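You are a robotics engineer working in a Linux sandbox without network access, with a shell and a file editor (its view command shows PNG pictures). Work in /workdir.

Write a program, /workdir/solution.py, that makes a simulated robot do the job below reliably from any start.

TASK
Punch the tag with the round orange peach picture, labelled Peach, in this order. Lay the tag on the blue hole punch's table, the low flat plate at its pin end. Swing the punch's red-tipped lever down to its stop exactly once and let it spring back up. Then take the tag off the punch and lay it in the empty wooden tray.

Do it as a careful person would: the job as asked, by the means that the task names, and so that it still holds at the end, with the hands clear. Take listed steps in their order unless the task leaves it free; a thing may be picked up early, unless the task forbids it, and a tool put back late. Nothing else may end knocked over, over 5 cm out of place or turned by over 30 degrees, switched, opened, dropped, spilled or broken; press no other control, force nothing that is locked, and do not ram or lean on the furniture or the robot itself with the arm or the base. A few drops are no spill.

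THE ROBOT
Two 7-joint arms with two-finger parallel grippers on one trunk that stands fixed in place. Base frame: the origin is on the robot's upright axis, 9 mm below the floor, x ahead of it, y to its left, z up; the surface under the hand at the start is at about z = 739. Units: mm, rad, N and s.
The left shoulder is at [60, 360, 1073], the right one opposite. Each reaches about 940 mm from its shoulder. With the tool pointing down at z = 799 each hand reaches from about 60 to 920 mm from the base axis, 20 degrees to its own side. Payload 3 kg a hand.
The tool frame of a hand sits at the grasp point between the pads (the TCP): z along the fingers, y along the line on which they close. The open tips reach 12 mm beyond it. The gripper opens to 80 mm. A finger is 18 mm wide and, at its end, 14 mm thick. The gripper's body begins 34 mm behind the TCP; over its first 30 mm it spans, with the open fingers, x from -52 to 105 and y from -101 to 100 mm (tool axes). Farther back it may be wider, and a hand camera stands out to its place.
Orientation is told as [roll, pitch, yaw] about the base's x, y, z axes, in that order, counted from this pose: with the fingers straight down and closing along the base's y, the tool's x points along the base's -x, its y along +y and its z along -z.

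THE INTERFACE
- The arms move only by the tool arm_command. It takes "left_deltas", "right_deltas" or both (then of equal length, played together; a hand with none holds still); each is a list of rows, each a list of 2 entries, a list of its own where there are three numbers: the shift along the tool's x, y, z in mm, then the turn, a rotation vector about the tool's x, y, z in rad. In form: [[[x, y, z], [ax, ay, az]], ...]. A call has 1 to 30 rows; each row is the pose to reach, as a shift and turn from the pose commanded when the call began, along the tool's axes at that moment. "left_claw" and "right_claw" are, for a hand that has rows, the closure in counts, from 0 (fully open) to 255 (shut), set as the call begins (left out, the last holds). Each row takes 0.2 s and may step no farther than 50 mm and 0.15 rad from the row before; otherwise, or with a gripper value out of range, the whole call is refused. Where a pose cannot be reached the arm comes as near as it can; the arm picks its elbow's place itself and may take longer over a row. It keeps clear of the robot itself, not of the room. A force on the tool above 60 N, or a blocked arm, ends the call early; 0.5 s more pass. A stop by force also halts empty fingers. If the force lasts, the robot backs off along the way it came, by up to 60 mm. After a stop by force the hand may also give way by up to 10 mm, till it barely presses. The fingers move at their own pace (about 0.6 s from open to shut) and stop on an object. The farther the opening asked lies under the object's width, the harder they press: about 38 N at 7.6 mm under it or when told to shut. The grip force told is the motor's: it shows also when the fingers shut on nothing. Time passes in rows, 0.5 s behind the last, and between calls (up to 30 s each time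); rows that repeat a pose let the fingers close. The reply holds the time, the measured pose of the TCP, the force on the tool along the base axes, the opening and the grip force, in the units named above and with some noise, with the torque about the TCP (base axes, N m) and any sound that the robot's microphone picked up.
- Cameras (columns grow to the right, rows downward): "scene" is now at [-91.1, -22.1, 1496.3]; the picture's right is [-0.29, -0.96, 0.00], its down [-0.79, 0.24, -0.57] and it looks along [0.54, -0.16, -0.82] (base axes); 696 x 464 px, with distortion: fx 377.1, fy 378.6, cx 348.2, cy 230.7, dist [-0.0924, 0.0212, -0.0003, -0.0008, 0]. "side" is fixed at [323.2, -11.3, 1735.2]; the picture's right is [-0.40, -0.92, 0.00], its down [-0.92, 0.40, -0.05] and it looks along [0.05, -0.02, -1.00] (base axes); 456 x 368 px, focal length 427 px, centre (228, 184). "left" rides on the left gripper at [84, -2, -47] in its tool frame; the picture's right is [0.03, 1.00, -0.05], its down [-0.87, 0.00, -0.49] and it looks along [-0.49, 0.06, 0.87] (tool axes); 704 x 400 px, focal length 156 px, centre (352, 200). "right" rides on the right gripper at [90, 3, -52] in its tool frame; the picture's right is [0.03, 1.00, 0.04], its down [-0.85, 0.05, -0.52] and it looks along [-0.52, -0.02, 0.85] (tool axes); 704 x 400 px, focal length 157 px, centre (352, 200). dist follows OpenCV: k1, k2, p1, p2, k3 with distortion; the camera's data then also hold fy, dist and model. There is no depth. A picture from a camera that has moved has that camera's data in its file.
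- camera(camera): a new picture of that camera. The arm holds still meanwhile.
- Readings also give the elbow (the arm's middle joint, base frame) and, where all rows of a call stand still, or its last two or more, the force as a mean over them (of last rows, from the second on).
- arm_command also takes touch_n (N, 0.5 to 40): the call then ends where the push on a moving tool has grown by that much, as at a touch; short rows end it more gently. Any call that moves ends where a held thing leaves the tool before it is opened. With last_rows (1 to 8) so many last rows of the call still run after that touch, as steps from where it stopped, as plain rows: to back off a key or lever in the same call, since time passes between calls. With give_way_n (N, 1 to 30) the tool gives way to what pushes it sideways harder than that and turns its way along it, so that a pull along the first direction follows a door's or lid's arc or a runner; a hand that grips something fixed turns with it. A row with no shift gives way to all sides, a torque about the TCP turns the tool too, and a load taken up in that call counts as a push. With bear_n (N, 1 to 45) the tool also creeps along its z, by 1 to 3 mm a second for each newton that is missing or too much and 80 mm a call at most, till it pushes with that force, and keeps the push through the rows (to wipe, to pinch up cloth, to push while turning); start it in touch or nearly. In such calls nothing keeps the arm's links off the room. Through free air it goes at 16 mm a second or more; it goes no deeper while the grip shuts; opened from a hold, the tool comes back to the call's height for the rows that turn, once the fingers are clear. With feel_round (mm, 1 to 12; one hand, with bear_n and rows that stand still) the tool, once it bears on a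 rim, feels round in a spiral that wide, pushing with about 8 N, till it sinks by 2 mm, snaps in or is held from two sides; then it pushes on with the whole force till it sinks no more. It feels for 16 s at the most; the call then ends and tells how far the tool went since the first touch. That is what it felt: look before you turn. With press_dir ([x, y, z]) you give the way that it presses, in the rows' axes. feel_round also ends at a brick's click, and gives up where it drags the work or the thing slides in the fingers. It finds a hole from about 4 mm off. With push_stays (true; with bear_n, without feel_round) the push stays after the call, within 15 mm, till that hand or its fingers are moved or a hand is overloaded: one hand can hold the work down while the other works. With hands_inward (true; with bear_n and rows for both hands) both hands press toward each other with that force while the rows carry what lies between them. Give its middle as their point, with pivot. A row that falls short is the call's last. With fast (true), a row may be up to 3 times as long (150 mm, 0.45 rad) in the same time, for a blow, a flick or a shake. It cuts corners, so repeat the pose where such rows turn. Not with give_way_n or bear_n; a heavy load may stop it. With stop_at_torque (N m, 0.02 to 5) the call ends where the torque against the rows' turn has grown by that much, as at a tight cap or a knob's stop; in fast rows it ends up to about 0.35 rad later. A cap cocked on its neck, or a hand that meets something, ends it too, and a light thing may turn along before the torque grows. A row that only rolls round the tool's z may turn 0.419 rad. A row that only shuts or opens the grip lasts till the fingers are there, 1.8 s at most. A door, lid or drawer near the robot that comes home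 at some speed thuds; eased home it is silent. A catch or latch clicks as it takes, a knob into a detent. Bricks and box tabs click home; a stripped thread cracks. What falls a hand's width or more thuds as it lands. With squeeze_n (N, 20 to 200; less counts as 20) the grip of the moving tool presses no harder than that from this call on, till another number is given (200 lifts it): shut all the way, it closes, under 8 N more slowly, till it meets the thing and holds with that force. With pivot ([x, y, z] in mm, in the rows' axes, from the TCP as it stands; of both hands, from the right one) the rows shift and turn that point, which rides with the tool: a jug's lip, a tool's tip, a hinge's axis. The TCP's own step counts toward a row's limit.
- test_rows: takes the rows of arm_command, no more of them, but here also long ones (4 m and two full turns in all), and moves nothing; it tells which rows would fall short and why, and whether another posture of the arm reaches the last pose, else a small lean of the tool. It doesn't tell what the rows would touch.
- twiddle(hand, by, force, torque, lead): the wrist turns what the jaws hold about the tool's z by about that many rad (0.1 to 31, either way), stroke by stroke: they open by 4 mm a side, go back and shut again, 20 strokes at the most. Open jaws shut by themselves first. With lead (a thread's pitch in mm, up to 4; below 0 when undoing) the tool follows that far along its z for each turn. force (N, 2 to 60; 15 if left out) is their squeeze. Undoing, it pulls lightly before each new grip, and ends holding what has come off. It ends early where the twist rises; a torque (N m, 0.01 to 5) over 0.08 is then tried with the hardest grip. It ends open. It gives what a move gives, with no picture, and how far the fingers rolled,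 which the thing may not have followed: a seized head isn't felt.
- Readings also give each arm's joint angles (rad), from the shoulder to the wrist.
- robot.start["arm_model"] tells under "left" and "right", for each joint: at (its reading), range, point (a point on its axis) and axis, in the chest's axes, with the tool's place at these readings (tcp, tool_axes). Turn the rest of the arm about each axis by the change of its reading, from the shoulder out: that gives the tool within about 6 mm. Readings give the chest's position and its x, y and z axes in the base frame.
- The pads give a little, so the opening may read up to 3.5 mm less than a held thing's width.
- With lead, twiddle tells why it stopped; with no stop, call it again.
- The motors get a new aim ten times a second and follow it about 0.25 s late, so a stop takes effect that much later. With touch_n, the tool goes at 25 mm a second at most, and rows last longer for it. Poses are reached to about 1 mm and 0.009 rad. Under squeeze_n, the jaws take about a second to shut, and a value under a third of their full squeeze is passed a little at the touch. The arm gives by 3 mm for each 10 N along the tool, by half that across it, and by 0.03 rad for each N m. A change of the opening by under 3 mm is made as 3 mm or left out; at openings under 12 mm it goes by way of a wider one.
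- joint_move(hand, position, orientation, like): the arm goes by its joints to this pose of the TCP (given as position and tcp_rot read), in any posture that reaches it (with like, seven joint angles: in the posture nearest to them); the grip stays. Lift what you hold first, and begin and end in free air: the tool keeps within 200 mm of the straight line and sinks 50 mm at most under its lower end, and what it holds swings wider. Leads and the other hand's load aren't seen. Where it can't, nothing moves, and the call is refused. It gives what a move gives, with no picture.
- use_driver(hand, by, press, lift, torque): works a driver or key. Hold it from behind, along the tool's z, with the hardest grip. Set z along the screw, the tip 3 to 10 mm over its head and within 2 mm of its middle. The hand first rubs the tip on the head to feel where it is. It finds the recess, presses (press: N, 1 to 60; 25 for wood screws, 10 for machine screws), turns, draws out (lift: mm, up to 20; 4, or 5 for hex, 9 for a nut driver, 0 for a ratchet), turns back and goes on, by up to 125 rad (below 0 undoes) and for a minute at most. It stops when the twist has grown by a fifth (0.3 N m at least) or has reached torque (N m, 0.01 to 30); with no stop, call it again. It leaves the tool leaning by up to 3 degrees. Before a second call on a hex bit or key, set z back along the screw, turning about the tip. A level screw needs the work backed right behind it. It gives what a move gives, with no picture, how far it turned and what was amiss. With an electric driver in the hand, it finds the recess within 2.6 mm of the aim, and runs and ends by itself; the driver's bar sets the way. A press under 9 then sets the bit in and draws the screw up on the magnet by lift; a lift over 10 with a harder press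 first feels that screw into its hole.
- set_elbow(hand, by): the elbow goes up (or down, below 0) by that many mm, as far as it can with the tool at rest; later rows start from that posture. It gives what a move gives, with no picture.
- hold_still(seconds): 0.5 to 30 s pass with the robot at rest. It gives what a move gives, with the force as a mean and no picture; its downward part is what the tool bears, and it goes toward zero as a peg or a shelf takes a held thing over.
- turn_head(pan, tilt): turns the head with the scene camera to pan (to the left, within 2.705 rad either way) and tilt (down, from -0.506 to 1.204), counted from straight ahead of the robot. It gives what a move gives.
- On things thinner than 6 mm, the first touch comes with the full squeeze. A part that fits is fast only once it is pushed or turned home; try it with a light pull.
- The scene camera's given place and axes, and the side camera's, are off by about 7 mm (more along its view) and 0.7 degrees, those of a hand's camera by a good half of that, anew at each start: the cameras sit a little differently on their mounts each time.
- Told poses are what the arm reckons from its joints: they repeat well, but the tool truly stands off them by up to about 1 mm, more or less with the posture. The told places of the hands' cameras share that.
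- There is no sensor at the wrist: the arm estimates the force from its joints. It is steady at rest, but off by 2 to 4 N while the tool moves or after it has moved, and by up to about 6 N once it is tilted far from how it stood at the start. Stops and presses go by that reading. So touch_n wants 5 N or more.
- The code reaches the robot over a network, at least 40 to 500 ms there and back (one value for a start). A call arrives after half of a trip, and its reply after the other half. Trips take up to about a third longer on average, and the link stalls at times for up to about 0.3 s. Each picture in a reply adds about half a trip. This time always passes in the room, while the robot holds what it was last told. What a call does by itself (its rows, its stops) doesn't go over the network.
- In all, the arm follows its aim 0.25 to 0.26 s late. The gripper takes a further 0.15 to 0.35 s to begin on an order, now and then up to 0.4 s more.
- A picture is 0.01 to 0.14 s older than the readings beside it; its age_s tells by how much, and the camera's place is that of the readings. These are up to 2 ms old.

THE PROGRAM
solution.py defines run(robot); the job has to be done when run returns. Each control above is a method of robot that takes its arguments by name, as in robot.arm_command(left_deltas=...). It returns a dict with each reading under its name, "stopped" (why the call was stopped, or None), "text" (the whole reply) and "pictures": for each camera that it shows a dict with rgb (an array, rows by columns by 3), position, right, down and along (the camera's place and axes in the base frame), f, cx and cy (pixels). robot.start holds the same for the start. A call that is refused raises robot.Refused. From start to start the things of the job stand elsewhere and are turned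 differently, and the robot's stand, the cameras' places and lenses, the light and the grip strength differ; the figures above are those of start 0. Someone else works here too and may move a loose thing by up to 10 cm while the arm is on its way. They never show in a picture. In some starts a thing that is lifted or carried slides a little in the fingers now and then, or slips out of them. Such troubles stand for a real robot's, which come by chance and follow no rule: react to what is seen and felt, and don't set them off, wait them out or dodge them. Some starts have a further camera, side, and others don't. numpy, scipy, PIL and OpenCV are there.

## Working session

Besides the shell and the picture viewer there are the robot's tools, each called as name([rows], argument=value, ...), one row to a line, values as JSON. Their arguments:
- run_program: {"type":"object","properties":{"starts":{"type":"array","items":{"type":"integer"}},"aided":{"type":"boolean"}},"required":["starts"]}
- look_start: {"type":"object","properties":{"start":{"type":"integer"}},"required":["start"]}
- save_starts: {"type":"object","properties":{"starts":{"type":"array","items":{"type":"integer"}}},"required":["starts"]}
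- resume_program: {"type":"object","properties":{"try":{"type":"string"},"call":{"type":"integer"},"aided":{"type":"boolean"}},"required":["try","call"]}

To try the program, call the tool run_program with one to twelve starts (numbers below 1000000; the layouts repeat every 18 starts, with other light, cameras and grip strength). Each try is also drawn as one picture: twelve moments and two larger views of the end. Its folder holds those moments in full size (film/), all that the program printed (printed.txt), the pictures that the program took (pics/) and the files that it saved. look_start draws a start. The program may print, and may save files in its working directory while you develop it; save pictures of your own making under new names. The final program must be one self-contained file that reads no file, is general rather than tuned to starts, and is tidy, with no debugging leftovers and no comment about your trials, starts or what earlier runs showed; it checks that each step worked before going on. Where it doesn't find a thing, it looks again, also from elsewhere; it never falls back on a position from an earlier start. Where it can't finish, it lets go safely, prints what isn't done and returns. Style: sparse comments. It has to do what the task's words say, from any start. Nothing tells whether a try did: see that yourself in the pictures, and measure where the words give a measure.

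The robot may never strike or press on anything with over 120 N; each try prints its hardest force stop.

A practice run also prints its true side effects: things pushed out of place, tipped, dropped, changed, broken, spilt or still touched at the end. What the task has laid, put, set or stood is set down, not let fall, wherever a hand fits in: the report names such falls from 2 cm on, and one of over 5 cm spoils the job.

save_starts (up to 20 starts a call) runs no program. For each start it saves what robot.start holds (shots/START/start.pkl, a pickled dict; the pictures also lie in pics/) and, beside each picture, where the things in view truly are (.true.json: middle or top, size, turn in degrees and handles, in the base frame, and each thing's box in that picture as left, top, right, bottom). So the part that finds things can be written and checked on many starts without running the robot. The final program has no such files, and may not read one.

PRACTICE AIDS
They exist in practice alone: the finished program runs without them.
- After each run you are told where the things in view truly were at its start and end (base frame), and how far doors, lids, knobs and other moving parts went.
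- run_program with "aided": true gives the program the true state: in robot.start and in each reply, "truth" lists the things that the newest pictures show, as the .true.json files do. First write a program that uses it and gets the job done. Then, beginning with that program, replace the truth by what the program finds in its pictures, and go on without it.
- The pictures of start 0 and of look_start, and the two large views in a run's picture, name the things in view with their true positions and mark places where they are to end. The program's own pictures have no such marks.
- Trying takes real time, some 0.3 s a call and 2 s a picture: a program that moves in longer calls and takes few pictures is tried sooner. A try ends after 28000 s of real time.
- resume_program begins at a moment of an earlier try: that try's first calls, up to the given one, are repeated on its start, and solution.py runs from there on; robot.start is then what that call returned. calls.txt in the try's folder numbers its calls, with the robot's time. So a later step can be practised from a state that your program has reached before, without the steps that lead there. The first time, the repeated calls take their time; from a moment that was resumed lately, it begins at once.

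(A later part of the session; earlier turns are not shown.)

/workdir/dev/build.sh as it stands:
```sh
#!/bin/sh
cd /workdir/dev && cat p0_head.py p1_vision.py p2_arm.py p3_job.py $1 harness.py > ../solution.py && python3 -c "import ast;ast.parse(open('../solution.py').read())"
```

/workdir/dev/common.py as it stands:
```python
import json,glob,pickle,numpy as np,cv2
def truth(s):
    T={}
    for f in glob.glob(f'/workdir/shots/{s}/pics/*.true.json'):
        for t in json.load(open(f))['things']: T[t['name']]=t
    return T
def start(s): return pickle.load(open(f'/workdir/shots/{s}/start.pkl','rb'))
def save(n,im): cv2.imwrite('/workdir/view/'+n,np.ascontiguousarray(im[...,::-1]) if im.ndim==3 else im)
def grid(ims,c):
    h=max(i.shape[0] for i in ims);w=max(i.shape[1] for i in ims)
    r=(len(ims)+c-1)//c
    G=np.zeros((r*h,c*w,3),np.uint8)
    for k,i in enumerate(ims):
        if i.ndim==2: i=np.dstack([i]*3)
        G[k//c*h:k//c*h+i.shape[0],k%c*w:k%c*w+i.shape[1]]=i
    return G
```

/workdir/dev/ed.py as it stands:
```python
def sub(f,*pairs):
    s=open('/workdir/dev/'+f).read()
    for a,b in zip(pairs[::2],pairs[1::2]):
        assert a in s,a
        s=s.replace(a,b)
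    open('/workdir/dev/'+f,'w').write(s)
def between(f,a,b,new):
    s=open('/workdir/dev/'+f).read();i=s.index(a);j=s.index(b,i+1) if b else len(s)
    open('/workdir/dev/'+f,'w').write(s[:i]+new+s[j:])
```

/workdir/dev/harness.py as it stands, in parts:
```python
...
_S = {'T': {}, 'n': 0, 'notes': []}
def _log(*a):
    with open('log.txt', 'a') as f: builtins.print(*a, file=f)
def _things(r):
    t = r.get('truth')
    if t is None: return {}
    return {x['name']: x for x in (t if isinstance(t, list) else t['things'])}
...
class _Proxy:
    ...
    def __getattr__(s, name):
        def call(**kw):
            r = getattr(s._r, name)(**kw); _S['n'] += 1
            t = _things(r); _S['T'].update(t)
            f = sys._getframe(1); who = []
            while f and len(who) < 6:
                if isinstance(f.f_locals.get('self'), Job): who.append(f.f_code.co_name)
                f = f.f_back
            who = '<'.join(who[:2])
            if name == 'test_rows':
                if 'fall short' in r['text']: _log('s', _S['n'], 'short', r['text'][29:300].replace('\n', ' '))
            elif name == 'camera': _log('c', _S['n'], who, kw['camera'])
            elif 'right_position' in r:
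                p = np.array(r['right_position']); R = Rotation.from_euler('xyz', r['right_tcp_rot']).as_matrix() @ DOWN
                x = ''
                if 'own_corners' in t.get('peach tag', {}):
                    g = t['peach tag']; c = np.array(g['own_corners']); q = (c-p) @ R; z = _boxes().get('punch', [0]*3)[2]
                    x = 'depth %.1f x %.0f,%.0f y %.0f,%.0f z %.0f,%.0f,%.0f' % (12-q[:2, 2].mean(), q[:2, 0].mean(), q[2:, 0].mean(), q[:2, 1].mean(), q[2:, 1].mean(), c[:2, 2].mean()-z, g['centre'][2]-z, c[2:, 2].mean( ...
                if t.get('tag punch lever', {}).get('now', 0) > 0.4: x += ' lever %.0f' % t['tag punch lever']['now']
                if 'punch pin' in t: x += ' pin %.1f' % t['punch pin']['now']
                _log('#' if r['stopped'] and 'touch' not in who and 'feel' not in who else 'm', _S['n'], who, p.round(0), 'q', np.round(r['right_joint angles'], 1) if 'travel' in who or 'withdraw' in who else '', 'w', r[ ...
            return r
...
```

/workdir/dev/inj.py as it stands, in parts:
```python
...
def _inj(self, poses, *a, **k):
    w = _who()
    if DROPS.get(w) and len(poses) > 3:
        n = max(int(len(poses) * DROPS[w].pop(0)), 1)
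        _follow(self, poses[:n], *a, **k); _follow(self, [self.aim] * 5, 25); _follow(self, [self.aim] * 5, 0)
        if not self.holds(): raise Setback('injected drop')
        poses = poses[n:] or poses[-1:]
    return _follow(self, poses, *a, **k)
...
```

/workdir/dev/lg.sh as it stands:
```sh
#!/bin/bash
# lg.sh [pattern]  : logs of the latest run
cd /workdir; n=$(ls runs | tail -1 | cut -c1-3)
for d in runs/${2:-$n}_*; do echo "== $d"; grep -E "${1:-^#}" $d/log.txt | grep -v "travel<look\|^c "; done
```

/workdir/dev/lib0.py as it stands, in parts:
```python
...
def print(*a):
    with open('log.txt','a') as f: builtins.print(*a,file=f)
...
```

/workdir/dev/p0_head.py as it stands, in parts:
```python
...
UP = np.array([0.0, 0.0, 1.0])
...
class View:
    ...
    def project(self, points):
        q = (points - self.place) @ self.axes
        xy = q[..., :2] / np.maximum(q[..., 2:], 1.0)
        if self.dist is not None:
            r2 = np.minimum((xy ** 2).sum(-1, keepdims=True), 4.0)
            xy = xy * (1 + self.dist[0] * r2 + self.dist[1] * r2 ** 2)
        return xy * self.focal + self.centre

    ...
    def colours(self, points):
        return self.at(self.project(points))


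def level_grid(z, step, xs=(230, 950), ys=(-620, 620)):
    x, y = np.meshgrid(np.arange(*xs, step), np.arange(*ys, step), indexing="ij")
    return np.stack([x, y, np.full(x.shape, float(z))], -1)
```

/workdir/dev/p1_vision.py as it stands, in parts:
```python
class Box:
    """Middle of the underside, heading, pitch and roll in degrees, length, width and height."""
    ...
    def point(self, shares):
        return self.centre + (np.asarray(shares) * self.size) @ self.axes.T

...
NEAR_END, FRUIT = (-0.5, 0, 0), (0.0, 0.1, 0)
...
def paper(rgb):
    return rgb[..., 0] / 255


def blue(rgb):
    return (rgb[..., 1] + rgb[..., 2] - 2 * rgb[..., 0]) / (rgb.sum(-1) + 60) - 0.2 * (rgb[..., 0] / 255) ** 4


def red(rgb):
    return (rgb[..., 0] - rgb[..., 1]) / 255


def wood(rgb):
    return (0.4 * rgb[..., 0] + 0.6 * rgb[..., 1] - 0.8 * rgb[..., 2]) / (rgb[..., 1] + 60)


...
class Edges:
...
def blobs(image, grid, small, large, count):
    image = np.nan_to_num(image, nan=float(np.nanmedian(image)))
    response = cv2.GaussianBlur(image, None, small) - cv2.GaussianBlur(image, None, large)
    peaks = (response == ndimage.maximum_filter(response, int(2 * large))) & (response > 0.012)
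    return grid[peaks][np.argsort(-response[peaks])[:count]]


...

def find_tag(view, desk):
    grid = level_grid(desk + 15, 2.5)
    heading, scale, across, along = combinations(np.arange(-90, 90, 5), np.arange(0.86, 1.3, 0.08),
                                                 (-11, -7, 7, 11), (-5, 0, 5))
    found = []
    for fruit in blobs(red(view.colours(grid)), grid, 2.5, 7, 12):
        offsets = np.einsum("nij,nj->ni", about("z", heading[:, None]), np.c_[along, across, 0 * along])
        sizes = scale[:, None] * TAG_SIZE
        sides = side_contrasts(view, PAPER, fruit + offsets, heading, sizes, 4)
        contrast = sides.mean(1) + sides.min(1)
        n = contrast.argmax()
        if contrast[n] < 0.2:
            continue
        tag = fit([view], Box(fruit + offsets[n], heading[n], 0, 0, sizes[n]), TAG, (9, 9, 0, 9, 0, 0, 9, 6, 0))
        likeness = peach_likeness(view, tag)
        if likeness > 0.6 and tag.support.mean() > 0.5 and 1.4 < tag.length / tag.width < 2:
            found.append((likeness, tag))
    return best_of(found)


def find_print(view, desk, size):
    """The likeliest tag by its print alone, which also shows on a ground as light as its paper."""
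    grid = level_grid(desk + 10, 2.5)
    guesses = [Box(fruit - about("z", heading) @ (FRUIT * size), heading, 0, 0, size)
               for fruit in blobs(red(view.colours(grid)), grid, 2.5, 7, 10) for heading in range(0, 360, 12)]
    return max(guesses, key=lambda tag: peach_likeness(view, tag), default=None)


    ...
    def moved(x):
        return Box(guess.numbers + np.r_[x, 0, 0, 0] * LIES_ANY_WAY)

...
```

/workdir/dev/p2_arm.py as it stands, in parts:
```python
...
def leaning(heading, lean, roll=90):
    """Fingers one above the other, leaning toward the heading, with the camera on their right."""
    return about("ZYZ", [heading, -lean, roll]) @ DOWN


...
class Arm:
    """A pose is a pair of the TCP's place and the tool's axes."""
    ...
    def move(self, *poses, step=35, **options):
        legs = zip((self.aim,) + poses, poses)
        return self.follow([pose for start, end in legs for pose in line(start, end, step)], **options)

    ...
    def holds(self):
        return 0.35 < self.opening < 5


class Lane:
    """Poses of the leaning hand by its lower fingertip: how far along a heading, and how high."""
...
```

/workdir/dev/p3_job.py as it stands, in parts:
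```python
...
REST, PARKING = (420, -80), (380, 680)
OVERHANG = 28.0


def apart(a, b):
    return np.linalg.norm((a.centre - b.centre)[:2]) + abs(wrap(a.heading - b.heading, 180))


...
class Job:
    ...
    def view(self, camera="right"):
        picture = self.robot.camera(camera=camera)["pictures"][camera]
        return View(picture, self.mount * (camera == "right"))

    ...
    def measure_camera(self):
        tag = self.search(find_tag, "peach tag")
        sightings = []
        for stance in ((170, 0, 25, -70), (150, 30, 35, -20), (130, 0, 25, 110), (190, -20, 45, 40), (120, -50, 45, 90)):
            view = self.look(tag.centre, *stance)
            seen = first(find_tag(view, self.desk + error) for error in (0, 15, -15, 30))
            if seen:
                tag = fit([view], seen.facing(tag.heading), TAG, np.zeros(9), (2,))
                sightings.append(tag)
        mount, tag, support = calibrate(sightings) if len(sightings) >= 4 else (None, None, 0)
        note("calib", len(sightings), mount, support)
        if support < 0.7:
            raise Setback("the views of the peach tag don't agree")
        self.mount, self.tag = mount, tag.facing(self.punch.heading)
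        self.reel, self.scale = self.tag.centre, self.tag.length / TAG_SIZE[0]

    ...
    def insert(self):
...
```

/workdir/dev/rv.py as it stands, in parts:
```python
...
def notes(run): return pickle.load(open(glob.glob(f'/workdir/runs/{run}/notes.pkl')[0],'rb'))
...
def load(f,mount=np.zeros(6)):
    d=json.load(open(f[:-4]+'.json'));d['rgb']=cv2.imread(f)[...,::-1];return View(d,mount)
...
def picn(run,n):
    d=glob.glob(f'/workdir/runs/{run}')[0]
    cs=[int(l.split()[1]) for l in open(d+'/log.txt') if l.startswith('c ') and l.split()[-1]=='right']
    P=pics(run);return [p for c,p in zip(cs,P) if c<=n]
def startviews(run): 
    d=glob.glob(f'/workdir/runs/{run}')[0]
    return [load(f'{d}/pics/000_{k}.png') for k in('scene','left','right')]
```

View /workdir/view/a.png

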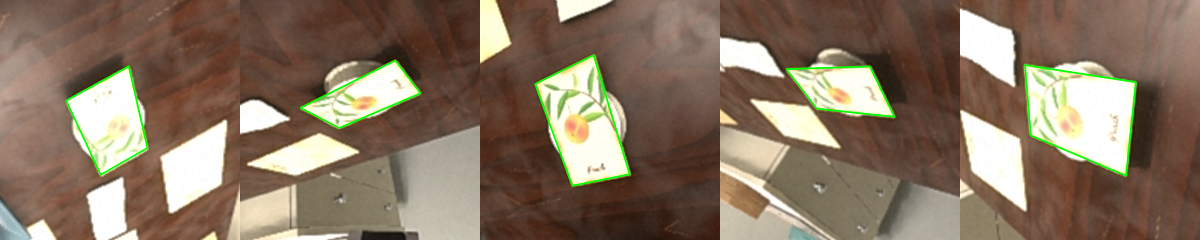

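```bash
cd /workdir/dev; cat > t11.py <<'E'
from rv import *
import t2,copy
from multiprocessing import Pool
cues={'red':red,'redR':lambda c:red(c)*(c[...,0]/255)**2*1.5,'or':lambda c:(2*c[...,0]-1.5*c[...,1]-.5*c[...,2])/400*(c[...,0]/255)**2,'or1':lambda c:(2*c[...,0]-1.5*c[...,1]-.5*c[...,2])/400*(c[...,0]/255),'rb':lambda c:(c[...,0]-c[...,2])/255*(c[...,0]/255)**3}
def one(d):
    run=os.path.basename(d)
    try: N=notes(run); st=[n for n in N if n[0]=='survey'][0]
    except Exception: return []
    S=st[2]; tag=Box(S['tag']); out=[]
    for v in [load(p,S['mount']) for p in picn(run,st[1])[-7:-2]]+startviews(run)[:1]:
        row=[]
        for g in (.7,1,1.25):
            w=copy.copy(v); w.rgb=np.minimum(v.rgb*g,255); grid=level_grid(tag.centre[2],2.5); C=w.colours(grid)
            r=[]
            for f in cues.values():
                dd=np.linalg.norm((blobs(f(C),grid,2.5,7,40)-tag.point(FRUIT))[:,:2],axis=1)<(12 if v.dist is None else 42)
                r.append(dd.argmax() if dd.any() else 99)
            row.append(r)
        out.append(row)
    return out
if __name__=='__main__':
  R=np.array(sum(Pool(2).map(one,sorted(glob.glob('/workdir/runs/02[0-8]_start*'))),[]))
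  print(list(cues),len(R)); print((R>=12).sum(0)); print((R>=5).sum(0))
E
time OMP_NUM_THREADS=1 python3 t11.py
```

```text
['red', 'redR', 'or', 'or1', 'rb'] 126
[[ 1  1  0  0  0]
 [ 1  0  0  0  0]
 [17  5  4  5  4]]
[[ 3  1  1  1  1]
 [ 3  1  1  1  1]
 [28 17 14 15  9]]
real	0m7.151s
user	0m12.335s
sys	0m0.733s
```

```bash
cd /workdir/dev; python3 - <<'E'
from ed import *
sub('p1_vision.py',
"def wood(rgb):","""def orange(rgb):
    return (rgb[..., 0] - rgb[..., 2]) / 255 * paper(rgb) ** 3


def wood(rgb):""",
"0.2 * (rgb[..., 0] / 255) ** 4","0.2 * paper(rgb) ** 4",
"""def find_tag(view, desk):
    grid = level_grid(desk + 15, 2.5)
""",'''def fruit_spots(view, level):
    grid = level_grid(level, 2.5)
    rgb = view.colours(grid)
    return np.vstack([blobs(field(rgb), grid, 2.5, 7, 10) for field in (red, orange)])


def find_tag(view, desk):
''',
"blobs(red(view.colours(grid)), grid, 2.5, 7, 12)","fruit_spots(view, desk + 15)",
"    grid = level_grid(desk + 10, 2.5)\n","",
"blobs(red(view.colours(grid)), grid, 2.5, 7, 10)","fruit_spots(view, desk + 10)")
sub('p3_job.py',
"""        for stance in ((170, 0, 25, -70), (150, 30, 35, -20), (130, 0, 25, 110), (190, -20, 45, 40), (120, -50, 45, 90)):
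""","""        for stance in ROUND_THE_TAG:
""",
"""                sightings.append(tag)
""","""                sightings.append(tag)
            if len(sightings) == 5:
                break
""",
"OVERHANG = 28.0\n","""OVERHANG = 28.0

# Distance, turn, lean and roll of the hand for the pictures that calibrate its camera.
ROUND_THE_TAG = ((170, 0, 25, -70), (150, 30, 35, -20), (130, 0, 25, 110), (190, -20, 45, 40),
                 (120, -50, 45, 90), (150, 10, 30, -45), (140, 0, 22, 150), (130, -10, 30, 20))
""")
E
cat > cfg.py <<'E'

DROPS={'travel<hover':[0.3,0.6]}
SHIFTS={}
RIMS=[(-35,0)]
E
python3 - <<'E'
import sys; sys.path.insert(0,'/workdir/dev')
from ed import *
sub('inj.py',"    if DROPS.get(w) and len(poses) > 3:\n","    if DROPS.get(w) and len(poses) > 3 and self.holds() and (DROPS[w][0] or DROPS[w].pop(0)):\n")
sub('cfg.py',"[0.3,0.6]","[0,0.55]")
E
./build.sh "cfg.py inj.py"
```

```text
(no output)
```

run_program(starts=[31], aided=true)

```text
start 31: the program ran to its end; ended at 408 s after 317 calls; force stops 0; side effects: none; picture: runs/029_start31/film.png
truly, at the start (base frame, mm): peach tag middle [453.0, 382.0, 818.0], its own corners [[392.0, 405.0, 818.0], [403.0, 340.0, 818.0], [514.0, 358.0, 818.0], [503.0, 424.0, 818.0]], 100% lying open; tag punch's table top [432.0, 197.0, 809.0], turned -85.0 degrees; tag punch lever middle [530.0, 206.0, 867.0], turned to -0.0 degrees (shut 0.0, open 21.0); wooden tag tray middle [459.0, -248.0, 806.0], turned 61.0 degrees; muslin strip middle [619.0, 364.0, 797.0], its own corners [[553.0, 392.0, 797.0], [555.0, 339.0, 797.0], [684.0, 336.0, 797.0], [683.0, 389.0, 797.0]], 100% lying open; cream ribbon reel middle [453.0, 382.0, 807.0], turned -85.0 degrees; journal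 page middle [622.0, 527.0, 796.0], its own corners [[536.0, 571.0, 796.0], [552.0, 460.0, 796.0], [709.0, 483.0, 796.0], [692.0, 595.0, 796.0]], 100% lying open; plum tag middle [650.0, 65.0, 797.0], its own corners [[592.0, 95.0, 797.0], [595.0, 29.0, 797.0], [707.0, 34.0, 797.0], [704.0, 100.0, 797.0]], 100% lying open; apple tag middle [633.0, 242.0, 797.0], its own corners [[574.0, 272.0, 797.0], [578.0, 205.0, 797.0], [691.0, 212.0, 797.0], [687.0, 278.0, 797.0]], 100% lying open; tag punch middle [505.0, 204.0, 826.0], turned -85.0 degrees; pear picture middle [764.0, 379.0, 796.0], its own corners [[709.0, 410.0, 796.0], [711.0, 346.0, 796.0], [818.0, 349.0, 796.0], [816.0, 413.0, 796.0]], 100% lying open; needle bar middle [739.0, -273.0, 948.0], slid to 0.0 (shut -1.0, open 24.0); bobbin cover middle [675.0, -280.0, 880.0], slid to 0.0 (shut 0.0, open 39.0); thread tension dial middle [707.0, -335.0, 1051.0], turned to 90.0 degrees (shut 0.0, open 180.0); accessory drawer middle [722.0, -204.0, 840.0], slid to 0.0 (shut 0.0, open 60.0); lemon tag middle [637.0, 153.0, 797.0], its own corners [[575.0, 174.0, 797.0], [588.0, 109.0, 797.0], [699.0, 131.0, 797.0], [685.0, 197.0, 797.0]], 100% lying open
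truly, at the end (base frame, mm): peach tag middle [460.0, -248.0, 801.0], its own corners [[515.0, -213.0, 803.0], [456.0, -183.0, 804.0], [405.0, -282.0, 801.0], [464.0, -313.0, 801.0]], 100% lying open; tag punch's table top [433.0, 197.0, 809.0], turned -85.0 degrees; tag punch lever middle [531.0, 206.0, 867.0], turned to -0.0 degrees (shut 0.0, open 21.0); wooden tag tray middle [459.0, -248.0, 806.0], turned 61.0 degrees; bobbin cover middle [675.0, -280.0, 880.0], slid to 0.0 (shut 0.0, open 39.0); plum tag middle [650.0, 65.0, 797.0], its own corners [[592.0, 95.0, 797.0], [595.0, 29.0, 797.0], [707.0, 34.0, 797.0], [704.0, 100.0, 797.0]], 100% lying open; tag punch middle [506.0, 204.0, 826.0], turned -85.0 degrees; brown thread bobbin middle [695.0, -278.0, 870.0], turned -85.0 degrees; thread tension dial middle [707.0, -335.0, 1051.0], turned to 90.0 degrees (shut 0.0, open 180.0); needle bar middle [739.0, -273.0, 948.0], slid to 0.0 (shut -1.0, open 24.0); accessory drawer middle [722.0, -204.0, 840.0], slid to 0.0 (shut 0.0, open 60.0); presser foot middle [753.0, -272.0, 920.0], slid to 6.6 (shut 0.0, open 10.0); lemon tag middle [638.0, 153.0, 797.0], its own corners [[576.0, 173.0, 797.0], [590.0, 108.0, 797.0], [700.0, 132.0, 797.0], [685.0, 197.0, 797.0]], 100% lying open
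truly, parts that move: tag punch lever turns from 0 (shut) to 21 (open) degrees: -0 at the start, -0 to 21 on the way, -0 at the end; needle bar slides from -1 (shut) to 24 (open) mm: 0 at the start, 0 to 0 on the way, 0 at the end; bobbin cover slides from 0 (shut) to 39 (open) mm: 0 at the start, 0 to 0 on the way, 0 at the end; thread tension dial turns from 0 (shut) to 180 (open) degrees: 90 at the start, 90 to 90 on the way, 90 at the end; accessory drawer slides from 0 (shut) to 60 (open) mm: 0 at the start, 0 to 0 on the way, 0 at the end; presser foot slides from 0 (shut) to 10 (open) mm: 6.6 at the start, 6.6 to 6.6 on the way, 6.6 at the end; presser foot lever turns from 0 (shut) to 70 (open) degrees: 70 at the start, 70 to 70 on the way, 70 at the end; punch pin slides from 0 (shut) to 6 (open) mm: -0 at the start, -0 to -0 on the way, -0 at the end
```

```bash
cd /workdir; dev/lg.sh '^#|Error' | grep -v 'touch True\| under\|survey\|measure\|confirm' | sed -E 's/punch err \[[^]]*\] //' | cut -c1-120; grep -c '^s' runs/029*/log.txt
```

```text
== runs/029_start31
# 23 calib 5 [-0.   -0.   -0.    1.92  0.71 -7.1 ] 0.98
# 31 punch [0.61 1.   0.96 0.72]
# 39 located tag err [ 0.3 -0.2  0.6 -0.4 -1.3] desk err 0.3 [-0.92  1.75] [-37.13 186.56   3.29]
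# 71 located tag err [-0.3 -0.4  0.7 -0.4 -1.3] desk err -0.6 [-1.57  1.83] [2.42 0.56 0.51]
# 92 lever 25.50 20.62 [-1.8 -6.3 19.2]
# 98 sprang [1.  1.  1.  0.7]
# 106 tray tray err [-0.2  2.6  0.3 -0.5  4.9] desk err -0.6 [1. 1. 1. 1.] [ 459.95 -247.6   796.26   60.53    0.      0
# 114 located tag err [-0.  -0.6  1.  -0.5 -1.4] desk err -0.6 [-1.6   1.82] [2.27 0.09 0.17]
# 127 approach -29.47 270 45
# 131 SETBACK injected drop
# 142 tray tray err [ 0.9  0.4  0.3 -0.5  1.8] desk err -0.2 [1. 1. 1. 1.] [ 460.02 -247.79  796.26   60.53    0.      0
# 150 located tag err [ 0.4 -0.7  0.4 -0.  -0.8] desk err -0.2 [-0.18  1.23] [ 61.86 259.59  26.18]
# 204 brinks [ 306.97 -120.    807.81] [265.72 300.   807.81]
# 225 tray tray err [ 1.   0.2  0.3 -0.5  1.7] desk err -0.2 [1. 1. 1. 1.] [ 459.98 -247.75  796.26   60.52    0.      0
# 233 located tag err [ 0.3 -0.4 -0.2 -0.3 -1.4] desk err -0.2 [-0.82  1.53] [130.58   0.35   0.01]
# 243 approach -29.48 270 45
# 260 tray tray err [ 1.   0.2  0.3 -0.5  1.9] desk err -0.2 [1.  1.  1.  0.6] [ 459.88 -247.75  796.26   60.52    0.   
# 268 located tag err [ 0.9  0.7 -3.9 -2.7 -1.1] desk err -0.2 [ 4.37 -2.2 ] [ 58.02 457.03  37.72]
# 295 SETBACK a place is out of reach
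# 306 tray tray err [ 0.9  0.2  0.3 -0.5  1.8] desk err -0.2 [1. 1. 1. 1.] [ 460.02 -247.71  796.26   60.5     0.      0
# 314 located tag err [ 2.   0.6 -4.1 -0.8 -0.6] desk err -0.2 [-0.86  3.16] [ 42.08 396.72  56.3 ]
21
```

```bash
cd /workdir; grep -B1 ' pin ' runs/029*/log.txt | head -3 | cut -c1-100; sed -n '90,94p' runs/029*/calls.txt | cut -c1-80; cd dev; cat p0_head.py p1_vision.py p2_arm.py > ../solution.py; cat >> ../solution.py <<'E'
def run(robot):
    a=Arm(robot,'left'); pin=np.array([472.,201.,815.])
    for head,lean,d in ((-70,50,130),(-50,60,120),(-90,60,130)):
        ax=leaning(head,lean,180)
        a.move((pin-ax@(20,0,d+40)+30*UP,ax),may_stop=True)
        r=robot.camera(camera='left'); t=r['truth']; t=t if isinstance(t,list) else t['things']
        print([(x['name'],x.get('now')) for x in t if 'punch' in x['name']])
E
```

```text
c 15 view<look right
m 17 travel<look [351. 300. 941.] q [ 1.   0.5  0.2  1.8 -1.5  0.3  1. ] w 0.0 F [ 1.  1. -2.] depth
m 18 travel<look [351. 300. 942.] q [ 1.   0.5  0.2  1.8 -1.5  0.3  1. ] w 0.0 F [ 1.  1. -2.] depth
90 119.5 s arm_command
91 120.5 s arm_command
92 121.5 s arm_command
93 126.2 s arm_command
94 127.2 s arm_command
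```

resume_program(try="runs/029_start31", call=92, aided=true)

```text
start 31: the program ran to its end; ended at 131 s after 6 calls; force stops 0; side effects: punch lever is still touched; picture: runs/030_start31/film.png
truly, at the start (base frame, mm): peach tag middle [453.0, 382.0, 818.0], its own corners [[392.0, 405.0, 818.0], [403.0, 340.0, 818.0], [514.0, 358.0, 818.0], [503.0, 424.0, 818.0]], 100% lying open; tag punch's table top [432.0, 197.0, 809.0], turned -85.0 degrees; tag punch lever middle [530.0, 206.0, 867.0], turned to -0.0 degrees (shut 0.0, open 21.0); wooden tag tray middle [459.0, -248.0, 806.0], turned 61.0 degrees; muslin strip middle [619.0, 364.0, 797.0], its own corners [[553.0, 392.0, 797.0], [555.0, 339.0, 797.0], [684.0, 336.0, 797.0], [683.0, 389.0, 797.0]], 100% lying open; cream ribbon reel middle [453.0, 382.0, 807.0], turned -85.0 degrees; journal page middle [622.0, 527.0, 796.0], its own corners [[536.0, 571.0, 796.0], [552.0, 460.0, 796.0], [709.0, 483.0, 796.0], [692.0, 595.0, 796.0]], 100% lying open; plum tag middle [650.0, 65.0, 797.0], its own corners [[592.0, 95.0, 797.0], [595.0, 29.0, 797.0], [707.0, 34.0, 797.0], [704.0, 100.0, 797.0]], 100% lying open; apple tag middle [633.0, 242.0, 797.0], its own corners [[574.0, 272.0, 797.0], [578.0, 205.0, 797.0], [691.0, 212.0, 797.0], [687.0, 278.0, 797.0]], 100% lying open; tag punch middle [505.0, 204.0, 826.0], turned -85.0 degrees; pear picture middle [764.0, 379.0, 796.0], its own corners [[709.0, 410.0, 796.0], [711.0, 346.0, 796.0], [818.0, 349.0, 796.0], [816.0, 413.0, 796.0]], 100% lying open; needle bar middle [739.0, -273.0, 948.0], slid to 0.0 (shut -1.0, open 24.0); bobbin cover middle [675.0, -280.0, 880.0], slid to 0.0 (shut 0.0, open 39.0); thread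 tension dial middle [707.0, -335.0, 1051.0], turned to 90.0 degrees (shut 0.0, open 180.0); accessory drawer middle [722.0, -204.0, 840.0], slid to 0.0 (shut 0.0, open 60.0); lemon tag middle [637.0, 153.0, 797.0], its own corners [[575.0, 174.0, 797.0], [588.0, 109.0, 797.0], [699.0, 131.0, 797.0], [685.0, 197.0, 797.0]], 100% lying open
truly, at the end (base frame, mm): peach tag middle [433.0, 197.0, 810.0], its own corners [[374.0, 224.0, 809.0], [381.0, 158.0, 809.0], [493.0, 170.0, 810.0], [485.0, 236.0, 810.0]], 100% lying open; tag punch's table top [434.0, 198.0, 809.0], turned -84.0 degrees; tag punch lever middle [533.0, 208.0, 839.0], turned to 21.0 degrees (shut 0.0, open 21.0); wooden tag tray middle [459.0, -248.0, 806.0], turned 61.0 degrees; tag punch middle [507.0, 205.0, 825.0], turned -84.0 degrees; apple tag middle [632.0, 242.0, 797.0], its own corners [[574.0, 271.0, 797.0], [578.0, 205.0, 797.0], [691.0, 212.0, 797.0], [686.0, 279.0, 797.0]], 100% lying open; cream ribbon reel middle [459.0, 382.0, 807.0], turned -85.0 degrees; lemon tag middle [640.0, 147.0, 797.0], its own corners [[576.0, 160.0, 797.0], [598.0, 97.0, 797.0], [704.0, 135.0, 797.0], [682.0, 197.0, 797.0]], 100% lying open; muslin strip middle [619.0, 364.0, 797.0], its own corners [[553.0, 392.0, 797.0], [555.0, 339.0, 797.0], [684.0, 336.0, 797.0], [683.0, 389.0, 797.0]], 100% lying open; plum tag middle [650.0, 65.0, 797.0], its own corners [[592.0, 95.0, 797.0], [595.0, 29.0, 797.0], [707.0, 34.0, 797.0], [704.0, 100.0, 797.0]], 100% lying open; beige backing card middle [778.0, 198.0, 797.0], its own corners [[712.0, 227.0, 797.0], [722.0, 152.0, 797.0], [844.0, 168.0, 797.0], [834.0, 243.0, 797.0]], 100% lying open; cherry picture middle [772.0, 294.0, 796.0], its own corners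 [[713.0, 316.0, 796.0], [725.0, 253.0, 796.0], [830.0, 272.0, 796.0], [819.0, 335.0, 796.0]], 100% lying open; brown backing card middle [787.0, 102.0, 797.0], its own corners [[724.0, 136.0, 797.0], [727.0, 61.0, 797.0], [850.0, 67.0, 797.0], [847.0, 142.0, 797.0]], 100% lying open; journal page middle [622.0, 527.0, 796.0], its own corners [[536.0, 571.0, 796.0], [552.0, 460.0, 796.0], [709.0, 483.0, 796.0], [692.0, 595.0, 796.0]], 100% lying open; pear picture middle [764.0, 379.0, 796.0], its own corners [[709.0, 410.0, 796.0], [711.0, 346.0, 796.0], [818.0, 349.0, 796.0], [816.0, 413.0, 796.0]], 100% lying open; tan paper offcut middle [923.0, 90.0, 796.0], its own corners [[896.0, 49.0, 796.0], [912.0, 42.0, 796.0], [950.0, 131.0, 796.0], [934.0, 138.0, 796.0]], 100% lying open
truly, parts that move: tag punch lever turns from 0 (shut) to 21 (open) degrees: -0 at the start, -0 to 21 on the way, 21 at the end; needle bar slides from -1 (shut) to 24 (open) mm: 0 at the start, 0 to 0 on the way, 0 at the end; bobbin cover slides from 0 (shut) to 39 (open) mm: 0 at the start, 0 to 0 on the way, 0 at the end; thread tension dial turns from 0 (shut) to 180 (open) degrees: 90 at the start, 90 to 90 on the way, 90 at the end; accessory drawer slides from 0 (shut) to 60 (open) mm: 0 at the start, 0 to 0 on the way, 0 at the end; presser foot slides from 0 (shut) to 10 (open) mm: 6.6 at the start, 6.6 to 6.6 on the way, 6.6 at the end; presser foot lever turns from 0 (shut) to 70 (open) degrees: 70 at the start, 70 to 70 on the way, 70 at the end
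[("tag punch's table", None), ('tag punch lever', 21.0), ('tag punch', None)]
[("tag punch's table", None), ('tag punch lever', 21.0), ('tag punch', None)]
[("tag punch's table", None), ('tag punch lever', 21.0), ('tag punch', None)]
```

```bash
cd /workdir/dev; cat > t9.py <<'E'
from rv import *
F=sorted(glob.glob('/workdir/runs/030_start31/pics/*left.png'))[-3:]
head=Box(470,201,800,5,0,0,60,40,55)
ims=[]
for f in [picn('029_start31',15)[-1],picn('029_start31',23)[-1],F[0],F[1]]:
    v=load(f); c=v.project(head.point((0,0,.5))); sc=300/(110*v.focal[0]/np.linalg.norm(v.place-head.centre))
    ims.append(cv2.warpAffine((255*(v.rgb/255)**.6).astype(np.uint8),np.array([[sc,0,150-c[0]*sc],[0,sc,150-c[1]*sc]]),(300,300),flags=cv2.INTER_CUBIC))
cv2.imwrite('/workdir/view/a.png',np.hstack(ims)[...,::-1])
for s in range(58):
    t=truth(s)
    if 'punch pin' in t: print(s,t['punch pin'],t['tag punch']['foot_top_z']);break
E
python3 t9.py
```

```text
21 {'name': 'punch pin', 'centre': [446.0, 193.0, 819.0], 'moves': 'slides', 'axis': [0.0, 0.0, -1.0], 'now': -0.0, 'shut_open': [0.0, 6.0]} [783.0, 840.0]
```

View /workdir/view/a.png

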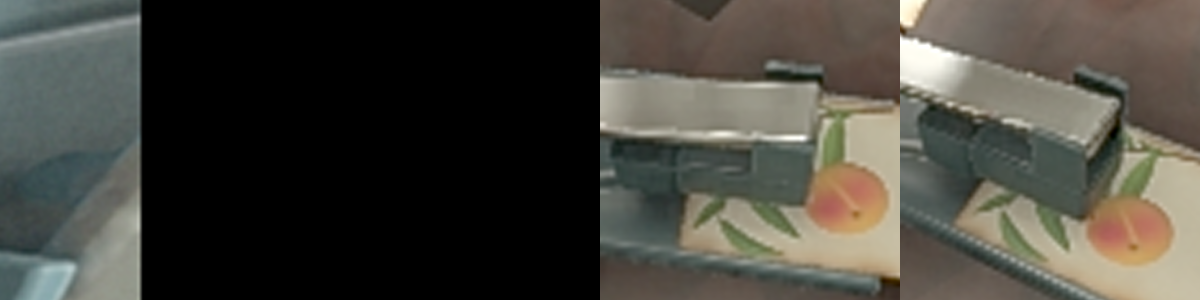

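```bash
cd /workdir/dev; python3 - <<'E'
from ed import *
sub('harness.py',"            t = _things(r); _S['T'].update(t)\n","""            t = _things(r); moved = []
            for k in ('lemon tag', 'apple tag', 'tag punch', 'cream ribbon reel', 'wooden tag tray'):
                if k in t and k in _S['T']:
                    a, b = (np.array(x.get('own_corners', [x['centre']])) for x in (_S['T'][k], t[k]))
                    if np.abs(a - b).max() > (1.1 if ' tag' in k and 'tray' not in k else 0.5): moved.append(k[:9] + str((b - a)[[0, -1] if len(a) > 1 else 0, :2].astype(int).tolist()))
            if moved: _log('v', _S['n'], sys._getframe(4).f_code.co_name, sys._getframe(3).f_code.co_name, *moved)
            _S['T'].update(t)
""")
E
./build.sh
```

```text
(no output)
```

run_program(starts=[21], aided=true)

```text
start 21: the program ran to its end; ended at 210 s after 158 calls; force stops 0; side effects: none; picture: runs/031_start21/film.png
truly, at the start (base frame, mm): peach tag middle [430.0, 371.0, 805.0], its own corners [[370.0, 394.0, 805.0], [380.0, 330.0, 805.0], [489.0, 347.0, 805.0], [479.0, 412.0, 805.0]], 100% lying open; tag punch's table top [408.0, 190.0, 795.0], turned -85.0 degrees; tag punch lever middle [504.0, 198.0, 852.0], turned to -0.0 degrees (shut 0.0, open 21.0); wooden tag tray middle [398.0, -62.0, 793.0], turned 47.0 degrees; plum tag middle [620.0, 59.0, 783.0], its own corners [[564.0, 90.0, 783.0], [566.0, 25.0, 783.0], [676.0, 29.0, 783.0], [674.0, 94.0, 783.0]], 100% lying open; needle bar middle [706.0, -272.0, 932.0], slid to 0.0 (shut -1.0, open 23.0); accessory drawer middle [690.0, -204.0, 825.0], slid to 0.0 (shut 0.0, open 59.0); bobbin cover middle [643.0, -278.0, 865.0], slid to 0.0 (shut 0.0,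 open 38.0); thread tension dial middle [674.0, -332.0, 1033.0], turned to 90.0 degrees (shut 0.0, open 180.0); presser foot middle [720.0, -271.0, 904.0], slid to 6.5 (shut 0.0, open 9.0); lemon tag middle [608.0, 146.0, 783.0], its own corners [[548.0, 167.0, 783.0], [560.0, 103.0, 783.0], [668.0, 124.0, 783.0], [656.0, 188.0, 783.0]], 100% lying open; brown thread bobbin middle [663.0, -276.0, 855.0], turned -85.0 degrees; feed dog middle [705.0, -272.0, 864.0], slid to -0.0 (shut -1.0, open 3.0); punch pin middle [446.0, 193.0, 819.0], slid to -0.0 (shut 0.0, open 6.0); presser foot lever middle [821.0, -249.0, 962.0], turned to 70.0 degrees (shut 0.0, open 70.0); tag punch middle [480.0, 196.0, 811.0], turned -85.0 degrees
truly, at the end (base frame, mm): peach tag middle [404.0, -63.0, 788.0], its own corners [[386.0, -1.0, 789.0], [342.0, -49.0, 790.0], [421.0, -124.0, 787.0], [466.0, -77.0, 787.0]], 100% lying open; tag punch's table top [409.0, 190.0, 795.0], turned -85.0 degrees; tag punch lever middle [505.0, 199.0, 852.0], turned to -0.0 degrees (shut 0.0, open 21.0); wooden tag tray middle [396.0, -61.0, 793.0], turned 47.0 degrees; bobbin cover middle [643.0, -278.0, 865.0], slid to 0.0 (shut 0.0, open 38.0); plum tag middle [620.0, 59.0, 783.0], its own corners [[564.0, 90.0, 783.0], [566.0, 25.0, 783.0], [676.0, 29.0, 783.0], [674.0, 94.0, 783.0]], 100% lying open; needle bar middle [706.0, -272.0, 932.0], slid to 0.0 (shut -1.0, open 23.0); brown thread bobbin middle [663.0, -276.0, 855.0], turned -85.0 degrees; accessory drawer middle [690.0, -204.0, 825.0], slid to 0.0 (shut 0.0, open 59.0); tag punch middle [481.0, 197.0, 812.0], turned -85.0 degrees; presser foot middle [720.0, -271.0, 904.0], slid to 6.5 (shut 0.0, open 9.0); feed dog middle [705.0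, -272.0, 864.0], slid to -0.0 (shut -1.0, open 3.0); lemon tag middle [611.0, 142.0, 783.0], its own corners [[549.0, 158.0, 783.0], [568.0, 96.0, 783.0], [673.0, 127.0, 783.0], [655.0, 189.0, 783.0]], 100% lying open; stitch width dial middle [674.0, -421.0, 1000.0], turned to 96.0 degrees (shut 0.0, open 120.0); apple tag middle [605.0, 232.0, 783.0], its own corners [[548.0, 262.0, 783.0], [552.0, 197.0, 783.0], [662.0, 203.0, 783.0], [658.0, 268.0, 783.0]], 100% lying open; presser foot lever middle [821.0, -249.0, 962.0], turned to 70.0 degrees (shut 0.0, open 70.0)
truly, parts that move: tag punch lever turns from 0 (shut) to 21 (open) degrees: -0 at the start, -0 to 21 on the way, -0 at the end; needle bar slides from -1 (shut) to 23 (open) mm: 0 at the start, 0 to 0 on the way, 0 at the end; accessory drawer slides from 0 (shut) to 59 (open) mm: 0 at the start, 0 to 0 on the way, 0 at the end; bobbin cover slides from 0 (shut) to 38 (open) mm: 0 at the start, 0 to 0 on the way, 0 at the end; thread tension dial turns from 0 (shut) to 180 (open) degrees: 90 at the start, 90 to 90 on the way, 90 at the end; presser foot slides from 0 (shut) to 9 (open) mm: 6.5 at the start, 6.5 to 6.5 on the way, 6.5 at the end; feed dog slides from -1 (shut) to 3 (open) mm: -0 at the start, -0 to -0 on the way, -0 at the end; punch pin slides from 0 (shut) to 6 (open) mm: -0 at the start, -0 to -0 on the way, -0 at the end
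```

```bash
cd /workdir; dev/lg.sh '^v|swing_lever' | sed -E 's/depth.* z [0-9,]*//; s/swing_lever<punch_once//; s/q  w 0.0//' | cut -c1-120
```

```text
== runs/031_start21
v 52 pick_up scoop cream rib[1, 0]
m 80  [533. 201. 886.]  F [-0.  1.  0.]  
m 81  [537. 201. 873.]  F [-0.  0.  1.]  lever 3 
m 82  [538. 201. 870.]  F [-2.  1.  2.]  lever 4 
m 83  [539. 201. 867.]  F [-2.  1.  2.]  lever 6 
m 84  [540. 201. 864.]  F [-1.  1.  1.]  lever 8 
m 85  [540. 201. 862.]  F [-2.  1.  2.]  lever 9 
m 86  [540. 201. 859.]  F [-2.  0.  4.]  lever 10 
m 87  [540. 202. 858.]  F [-3.  0.  6.]  lever 10 
m 88  [540. 201. 856.]  F [-3. -1.  8.]  lever 11 
m 89  [541. 201. 854.]  F [-4. -2. 10.]  lever 12 
v 90 punch_once swing_lever tag punch[1, 1]
m 90  [541. 202. 853.]  F [-4. -1. 12.]  lever 13 
m 91  [541. 202. 851.]  F [-5. -2. 14.]  lever 14 
m 92  [542. 202. 850.]  F [-5. -1. 17.]  lever 14 
v 93 punch_once swing_lever tag punch[0, -1]
m 93  [542. 201. 838.]  F [-1.  1.  4.]  lever 21  heard: thud
m 94  [542. 202. 837.]  F [-1. -0.  8.]  lever 21 
v 95 punch_once swing_lever lemon tag[[0, -9], [-2, 2]] tag punch[0, 1]
m 95  [542. 202. 838.]  F [-2.  0. 13.]  lever 21 
m 96  [542. 202. 837.]  F [-3. -1. 17.]  lever 21 
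v 97 punch_once swing_lever tag punch[0, 0]
m 97  [530. 200. 892.]  F [ 1.  2. -2.]  
m 98  [530. 200. 932.]  F [-1.  1.  0.]  
v 139 put_in_tray set_down wooden ta[-2, 1]
```

```bash
cd /workdir/dev; cat > cfg.py <<'E'

DROPS={}
SHIFTS={'put_in_tray':['giveup']}
RIMS=[]
SKEWS=[16]
_ru = Job.reach_under
def _r(self, *a):
    lane = _ru(self, *a)
    return Lane(lane.origin, lane.origin[2], lane.heading + SKEWS.pop(0)) if SKEWS else lane
Job.reach_under = _r
E
./build.sh "cfg.py inj.py"
```

```text
(no output)
```

run_program(starts=[22], aided=true)

```text
start 22: the program ran to its end; ended at 349 s after 227 calls; force stops 0; side effects: none; picture: runs/032_start22/film.png
truly, at the start (base frame, mm): peach tag middle [519.0, 274.0, 798.0], its own corners [[465.0, 306.0, 798.0], [466.0, 242.0, 798.0], [573.0, 243.0, 798.0], [573.0, 306.0, 798.0]], 100% lying open; tag punch's table top [471.0, 102.0, 791.0], turned -94.0 degrees; tag punch lever middle [565.0, 96.0, 846.0], turned to -0.0 degrees (shut 0.0, open 21.0); wooden tag tray middle [417.0, -208.0, 788.0], turned -113.0 degrees; thread take-up link middle [653.0, -383.0, 1051.0], slid to 0.0 (shut -2.0, open 37.0); cream ribbon reel middle [519.0, 274.0, 788.0], turned -94.0 degrees; journal page middle [702.0, 386.0, 779.0], its own corners [[626.0, 441.0, 779.0], [625.0, 333.0, 779.0], [777.0, 331.0, 779.0], [778.0, 439.0, 779.0]], 100% lying open; muslin strip middle [673.0, 232.0, 779.0], its own corners [[616.0, 269.0, 779.0], [609.0, 219.0, 779.0], [730.0, 195.0, 779.0], [738.0, 246.0, 779.0]], 100% lying open; thread tension dial middle [650.0, -442.0, 1023.0], turned to 90.0 degrees (shut 0.0, open 180.0); plum tag middle [657.0, -56.0, 779.0], its own corners [[607.0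, -18.0, 779.0], [599.0, -81.0, 779.0], [706.0, -94.0, 779.0], [714.0, -30.0, 779.0]], 100% lying open; bobbin cover middle [628.0, -385.0, 859.0], slid to 0.0 (shut 0.0, open 37.0); presser foot middle [703.0, -390.0, 897.0], slid to 6.4 (shut 0.0, open 9.0); tag punch middle [542.0, 98.0, 807.0], turned -94.0 degrees; lemon tag middle [658.0, 30.0, 779.0], its own corners [[603.0, 59.0, 779.0], [605.0, -4.0, 779.0], [713.0, 0.0, 779.0], [711.0, 64.0, 779.0]], 100% lying open; accessory drawer middle [684.0, -321.0, 820.0], slid to 0.0 (shut 0.0, open 58.0); brown thread bobbin middle [648.0, -387.0, 849.0], turned -94.0 degrees
truly, at the end (base frame, mm): peach tag middle [466.0, 84.0, 792.0], its own corners [[425.0, 131.0, 790.0], [404.0, 71.0, 792.0], [507.0, 37.0, 793.0], [526.0, 97.0, 791.0]], 100% lying open; tag punch's table top [471.0, 102.0, 791.0], turned -94.0 degrees; tag punch lever middle [565.0, 96.0, 846.0], turned to -0.0 degrees (shut 0.0, open 21.0); wooden tag tray middle [417.0, -208.0, 788.0], turned -113.0 degrees; tag punch middle [542.0, 98.0, 807.0], turned -94.0 degrees; plum tag middle [657.0, -56.0, 779.0], its own corners [[607.0, -18.0, 779.0], [599.0, -81.0, 779.0], [706.0, -94.0, 779.0], [714.0, -30.0, 779.0]], 100% lying open; lemon tag middle [658.0, 30.0, 779.0], its own corners [[603.0, 59.0, 779.0], [605.0, -4.0, 779.0], [713.0, 0.0, 779.0], [711.0, 64.0, 779.0]], 100% lying open; apple tag middle [668.0, 114.0, 779.0], its own corners [[617.0, 152.0, 779.0], [611.0, 88.0, 779.0], [718.0, 77.0, 779.0], [724.0, 141.0, 779.0]], 100% lying open; bobbin cover middle [628.0, -385.0, 859.0], slid to 0.0 (shut 0.0, open 37.0); accessory drawer middle [684.0, -321.0, 820.0], slid to 0.0 (shut 0.0, open 58.0); brown thread bobbin middle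 [648.0, -387.0, 849.0], turned -94.0 degrees; needle bar middle [689.0, -389.0, 924.0], slid to 0.0 (shut -1.0, open 23.0); cream ribbon reel middle [519.0, 274.0, 788.0], turned -94.0 degrees; presser foot middle [703.0, -390.0, 897.0], slid to 6.4 (shut 0.0, open 9.0); feed dog middle [688.0, -389.0, 858.0], slid to -0.0 (shut -1.0, open 3.0); brown backing card middle [792.0, -42.0, 779.0], its own corners [[738.0, 1.0, 779.0], [730.0, -71.0, 779.0], [847.0, -84.0, 779.0], [855.0, -13.0, 779.0]], 100% lying open
truly, parts that move: tag punch lever turns from 0 (shut) to 21 (open) degrees: -0 at the start, -0 to -0 on the way, -0 at the end; thread take-up link slides from -2 (shut) to 37 (open) mm: 0 at the start, 0 to 0 on the way, 0 at the end; thread tension dial turns from 0 (shut) to 180 (open) degrees: 90 at the start, 90 to 90 on the way, 90 at the end; bobbin cover slides from 0 (shut) to 37 (open) mm: 0 at the start, 0 to 0 on the way, 0 at the end; presser foot slides from 0 (shut) to 9 (open) mm: 6.4 at the start, 6.4 to 6.4 on the way, 6.4 at the end; accessory drawer slides from 0 (shut) to 58 (open) mm: 0 at the start, 0 to 0 on the way, 0 at the end; presser foot lever turns from 0 (shut) to 70 (open) degrees: 70 at the start, 70 to 70 on the way, 70 at the end; feed dog slides from -1 (shut) to 3 (open) mm: -0 at the start, -0 to -0 on the way, -0 at the end
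Not done: laying the tag on the punch, punching it, laying it in the tray (the tag can't be reached where it lies).
```

```bash
cd /workdir; dev/lg.sh '^#|Error|^v|carry<|insert<|set_down<' | grep -v 'touch True\| under\|survey' | sed -E 's/punch err \[[^]]*\] //; s/\[[^]]*\] q  w/w/; s/F \[[^]]*\]//' | cut -c1-110
```

```text
== runs/032_start22
# 23 calib 5 [-0.01  0.   -0.    1.72  1.84  5.72] 0.98
# 31 punch [0.72 1.   0.79 0.9 ]
# 39 measure 1.00 [0.83 0.83 0.84 0.84] [ 0.16  0.35  0.01 -0.92  0.43 -1.41]
# 39 located tag err [-0.1 -0.4  0.3  0.2  1.3] desk err -0.9 [-0.33  0.47] [-38.66 179.05   3.56]
# 43 confirm [1. 1. 1. 1.] [ 0.04  0.32  0.   -0.01]
# 47 confirm [1.   0.69 1.   0.94] [ 0.23  0.51  0.   -0.05]
m 52 carry<scoop w 1.1  depth 7.7 x 0,31 y -0,-12 z 114,82,50 
# 56 confirm [0.94 0.86 1.   0.62] [-0.56  0.44  0.   -0.25]
m 57 insert<lay_on_punch w 1.1  depth 7.7 x -0,30 y 0,-48 z 42,22,12 
v 58 insert move tag punch[0, 0]
m 58 insert<lay_on_punch w 1.1  depth 7.4 x -0,31 y -0,-44 z 42,20,12 
v 59 insert grip tag punch[0, 0]
m 59 insert<lay_on_punch w 20.2  depth 9.5 x 1,30 y 9,-43 z 37,21,12 
m 60 insert<lay_on_punch w 56.2  depth -5.4 x 2,30 y 29,-44 z 12,13,13 
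m 61 insert<lay_on_punch w 56.2  depth -19.2 x 2,30 y 15,-59 z 12,13,13 
m 62 insert<lay_on_punch w 56.2  depth -40.8 x 3,31 y 37,-37 z 12,13,13 
# 70 measure 0.78 [0.75 0.62 0.77 0.65] [ 1.21  0.04  0.89 -2.09  4.34 -2.85]
# 70 located tag err [ 0.2 -0.6  0.4  0.1  1.3] desk err -0.9 [-1.44  0.19] [ 6.25 31.67 15.24]
# 124 brinks [310.41 -80.   790.12] [334.47 300.   790.12]
# 125 SETBACK the tag can't be reached where it lies
# 136 measure 0.86 [0.73 0.63 0.75 0.66] [ 1.37  0.81 -0.11 -2.64  2.64 -3.3 ]
# 136 located tag err [ 0.  -0.2  0.5  0.1  1.3] desk err -0.9 [-1.73  0.48] [ 6.41 31.32 15.24]
# 137 SETBACK the tag can't be reached where it lies
# 148 measure 0.86 [0.73 0.64 0.75 0.66] [ 1.44  0.52  0.48 -3.01  2.76 -2.6 ]
# 148 located tag err [-0.1 -0.4  0.5  0.1  1.3] desk err -0.9 [-1.37  0.02] [ 6.52 31.49 15.22]
# 149 SETBACK the tag can't be reached where it lies
# 160 measure 0.84 [0.73 0.63 0.75 0.66] [ 1.2   1.14  0.04 -3.62  1.73 -3.61]
# 160 located tag err [-0.1 -0.5  0.7  0.1  1.3] desk err -0.9 [-1.41  0.13] [ 6.46 31.57 15.21]
# 161 SETBACK the tag can't be reached where it lies
# 172 measure 0.84 [0.73 0.63 0.75 0.66] [ 1.44  0.44  0.39 -3.05  2.52 -3.66]
# 172 located tag err [ 0.  -0.4  0.3  0.1  1.3] desk err -0.9 [-1.71  0.74] [ 6.39 31.52 15.24]
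# 173 SETBACK the tag can't be reached where it lies
# 184 measure 0.84 [0.73 0.62 0.75 0.66] [ 1.38  0.93 -0.13 -3.71  1.43 -3.81]
# 184 located tag err [ 0.1 -0.5  0.5  0.2  1.3] desk err -0.9 [-1.5   0.35] [ 6.28 31.47 15.18]
# 185 SETBACK the tag can't be reached where it lies
# 196 measure 0.84 [0.72 0.63 0.75 0.66] [ 1.55  0.88 -0.03 -3.36  2.72 -3.31]
# 196 located tag err [-0.  -0.3  0.3  0.1  1.3] desk err -0.9 [-1.65  0.54] [ 6.47 31.32 15.2 ]
# 197 SETBACK the tag can't be reached where it lies
# 208 measure 0.84 [0.73 0.63 0.76 0.66] [ 1.33  0.83  0.06 -3.67  1.23 -3.94]
# 208 located tag err [-0.  -0.3  0.6  0.1  1.3] desk err -0.9 [-1.56  0.39] [ 6.46 31.36 15.21]
# 209 SETBACK the tag can't be reached where it lies
# 220 measure 0.86 [0.72 0.64 0.75 0.66] [ 1.51  0.62  0.34 -2.99  2.56 -3.44]
# 220 located tag err [-0.1 -0.4  0.3  0.1  1.3] desk err -0.9 [-1.61  0.45] [ 6.51 31.52 15.23]
# 221 SETBACK the tag can't be reached where it lies
```

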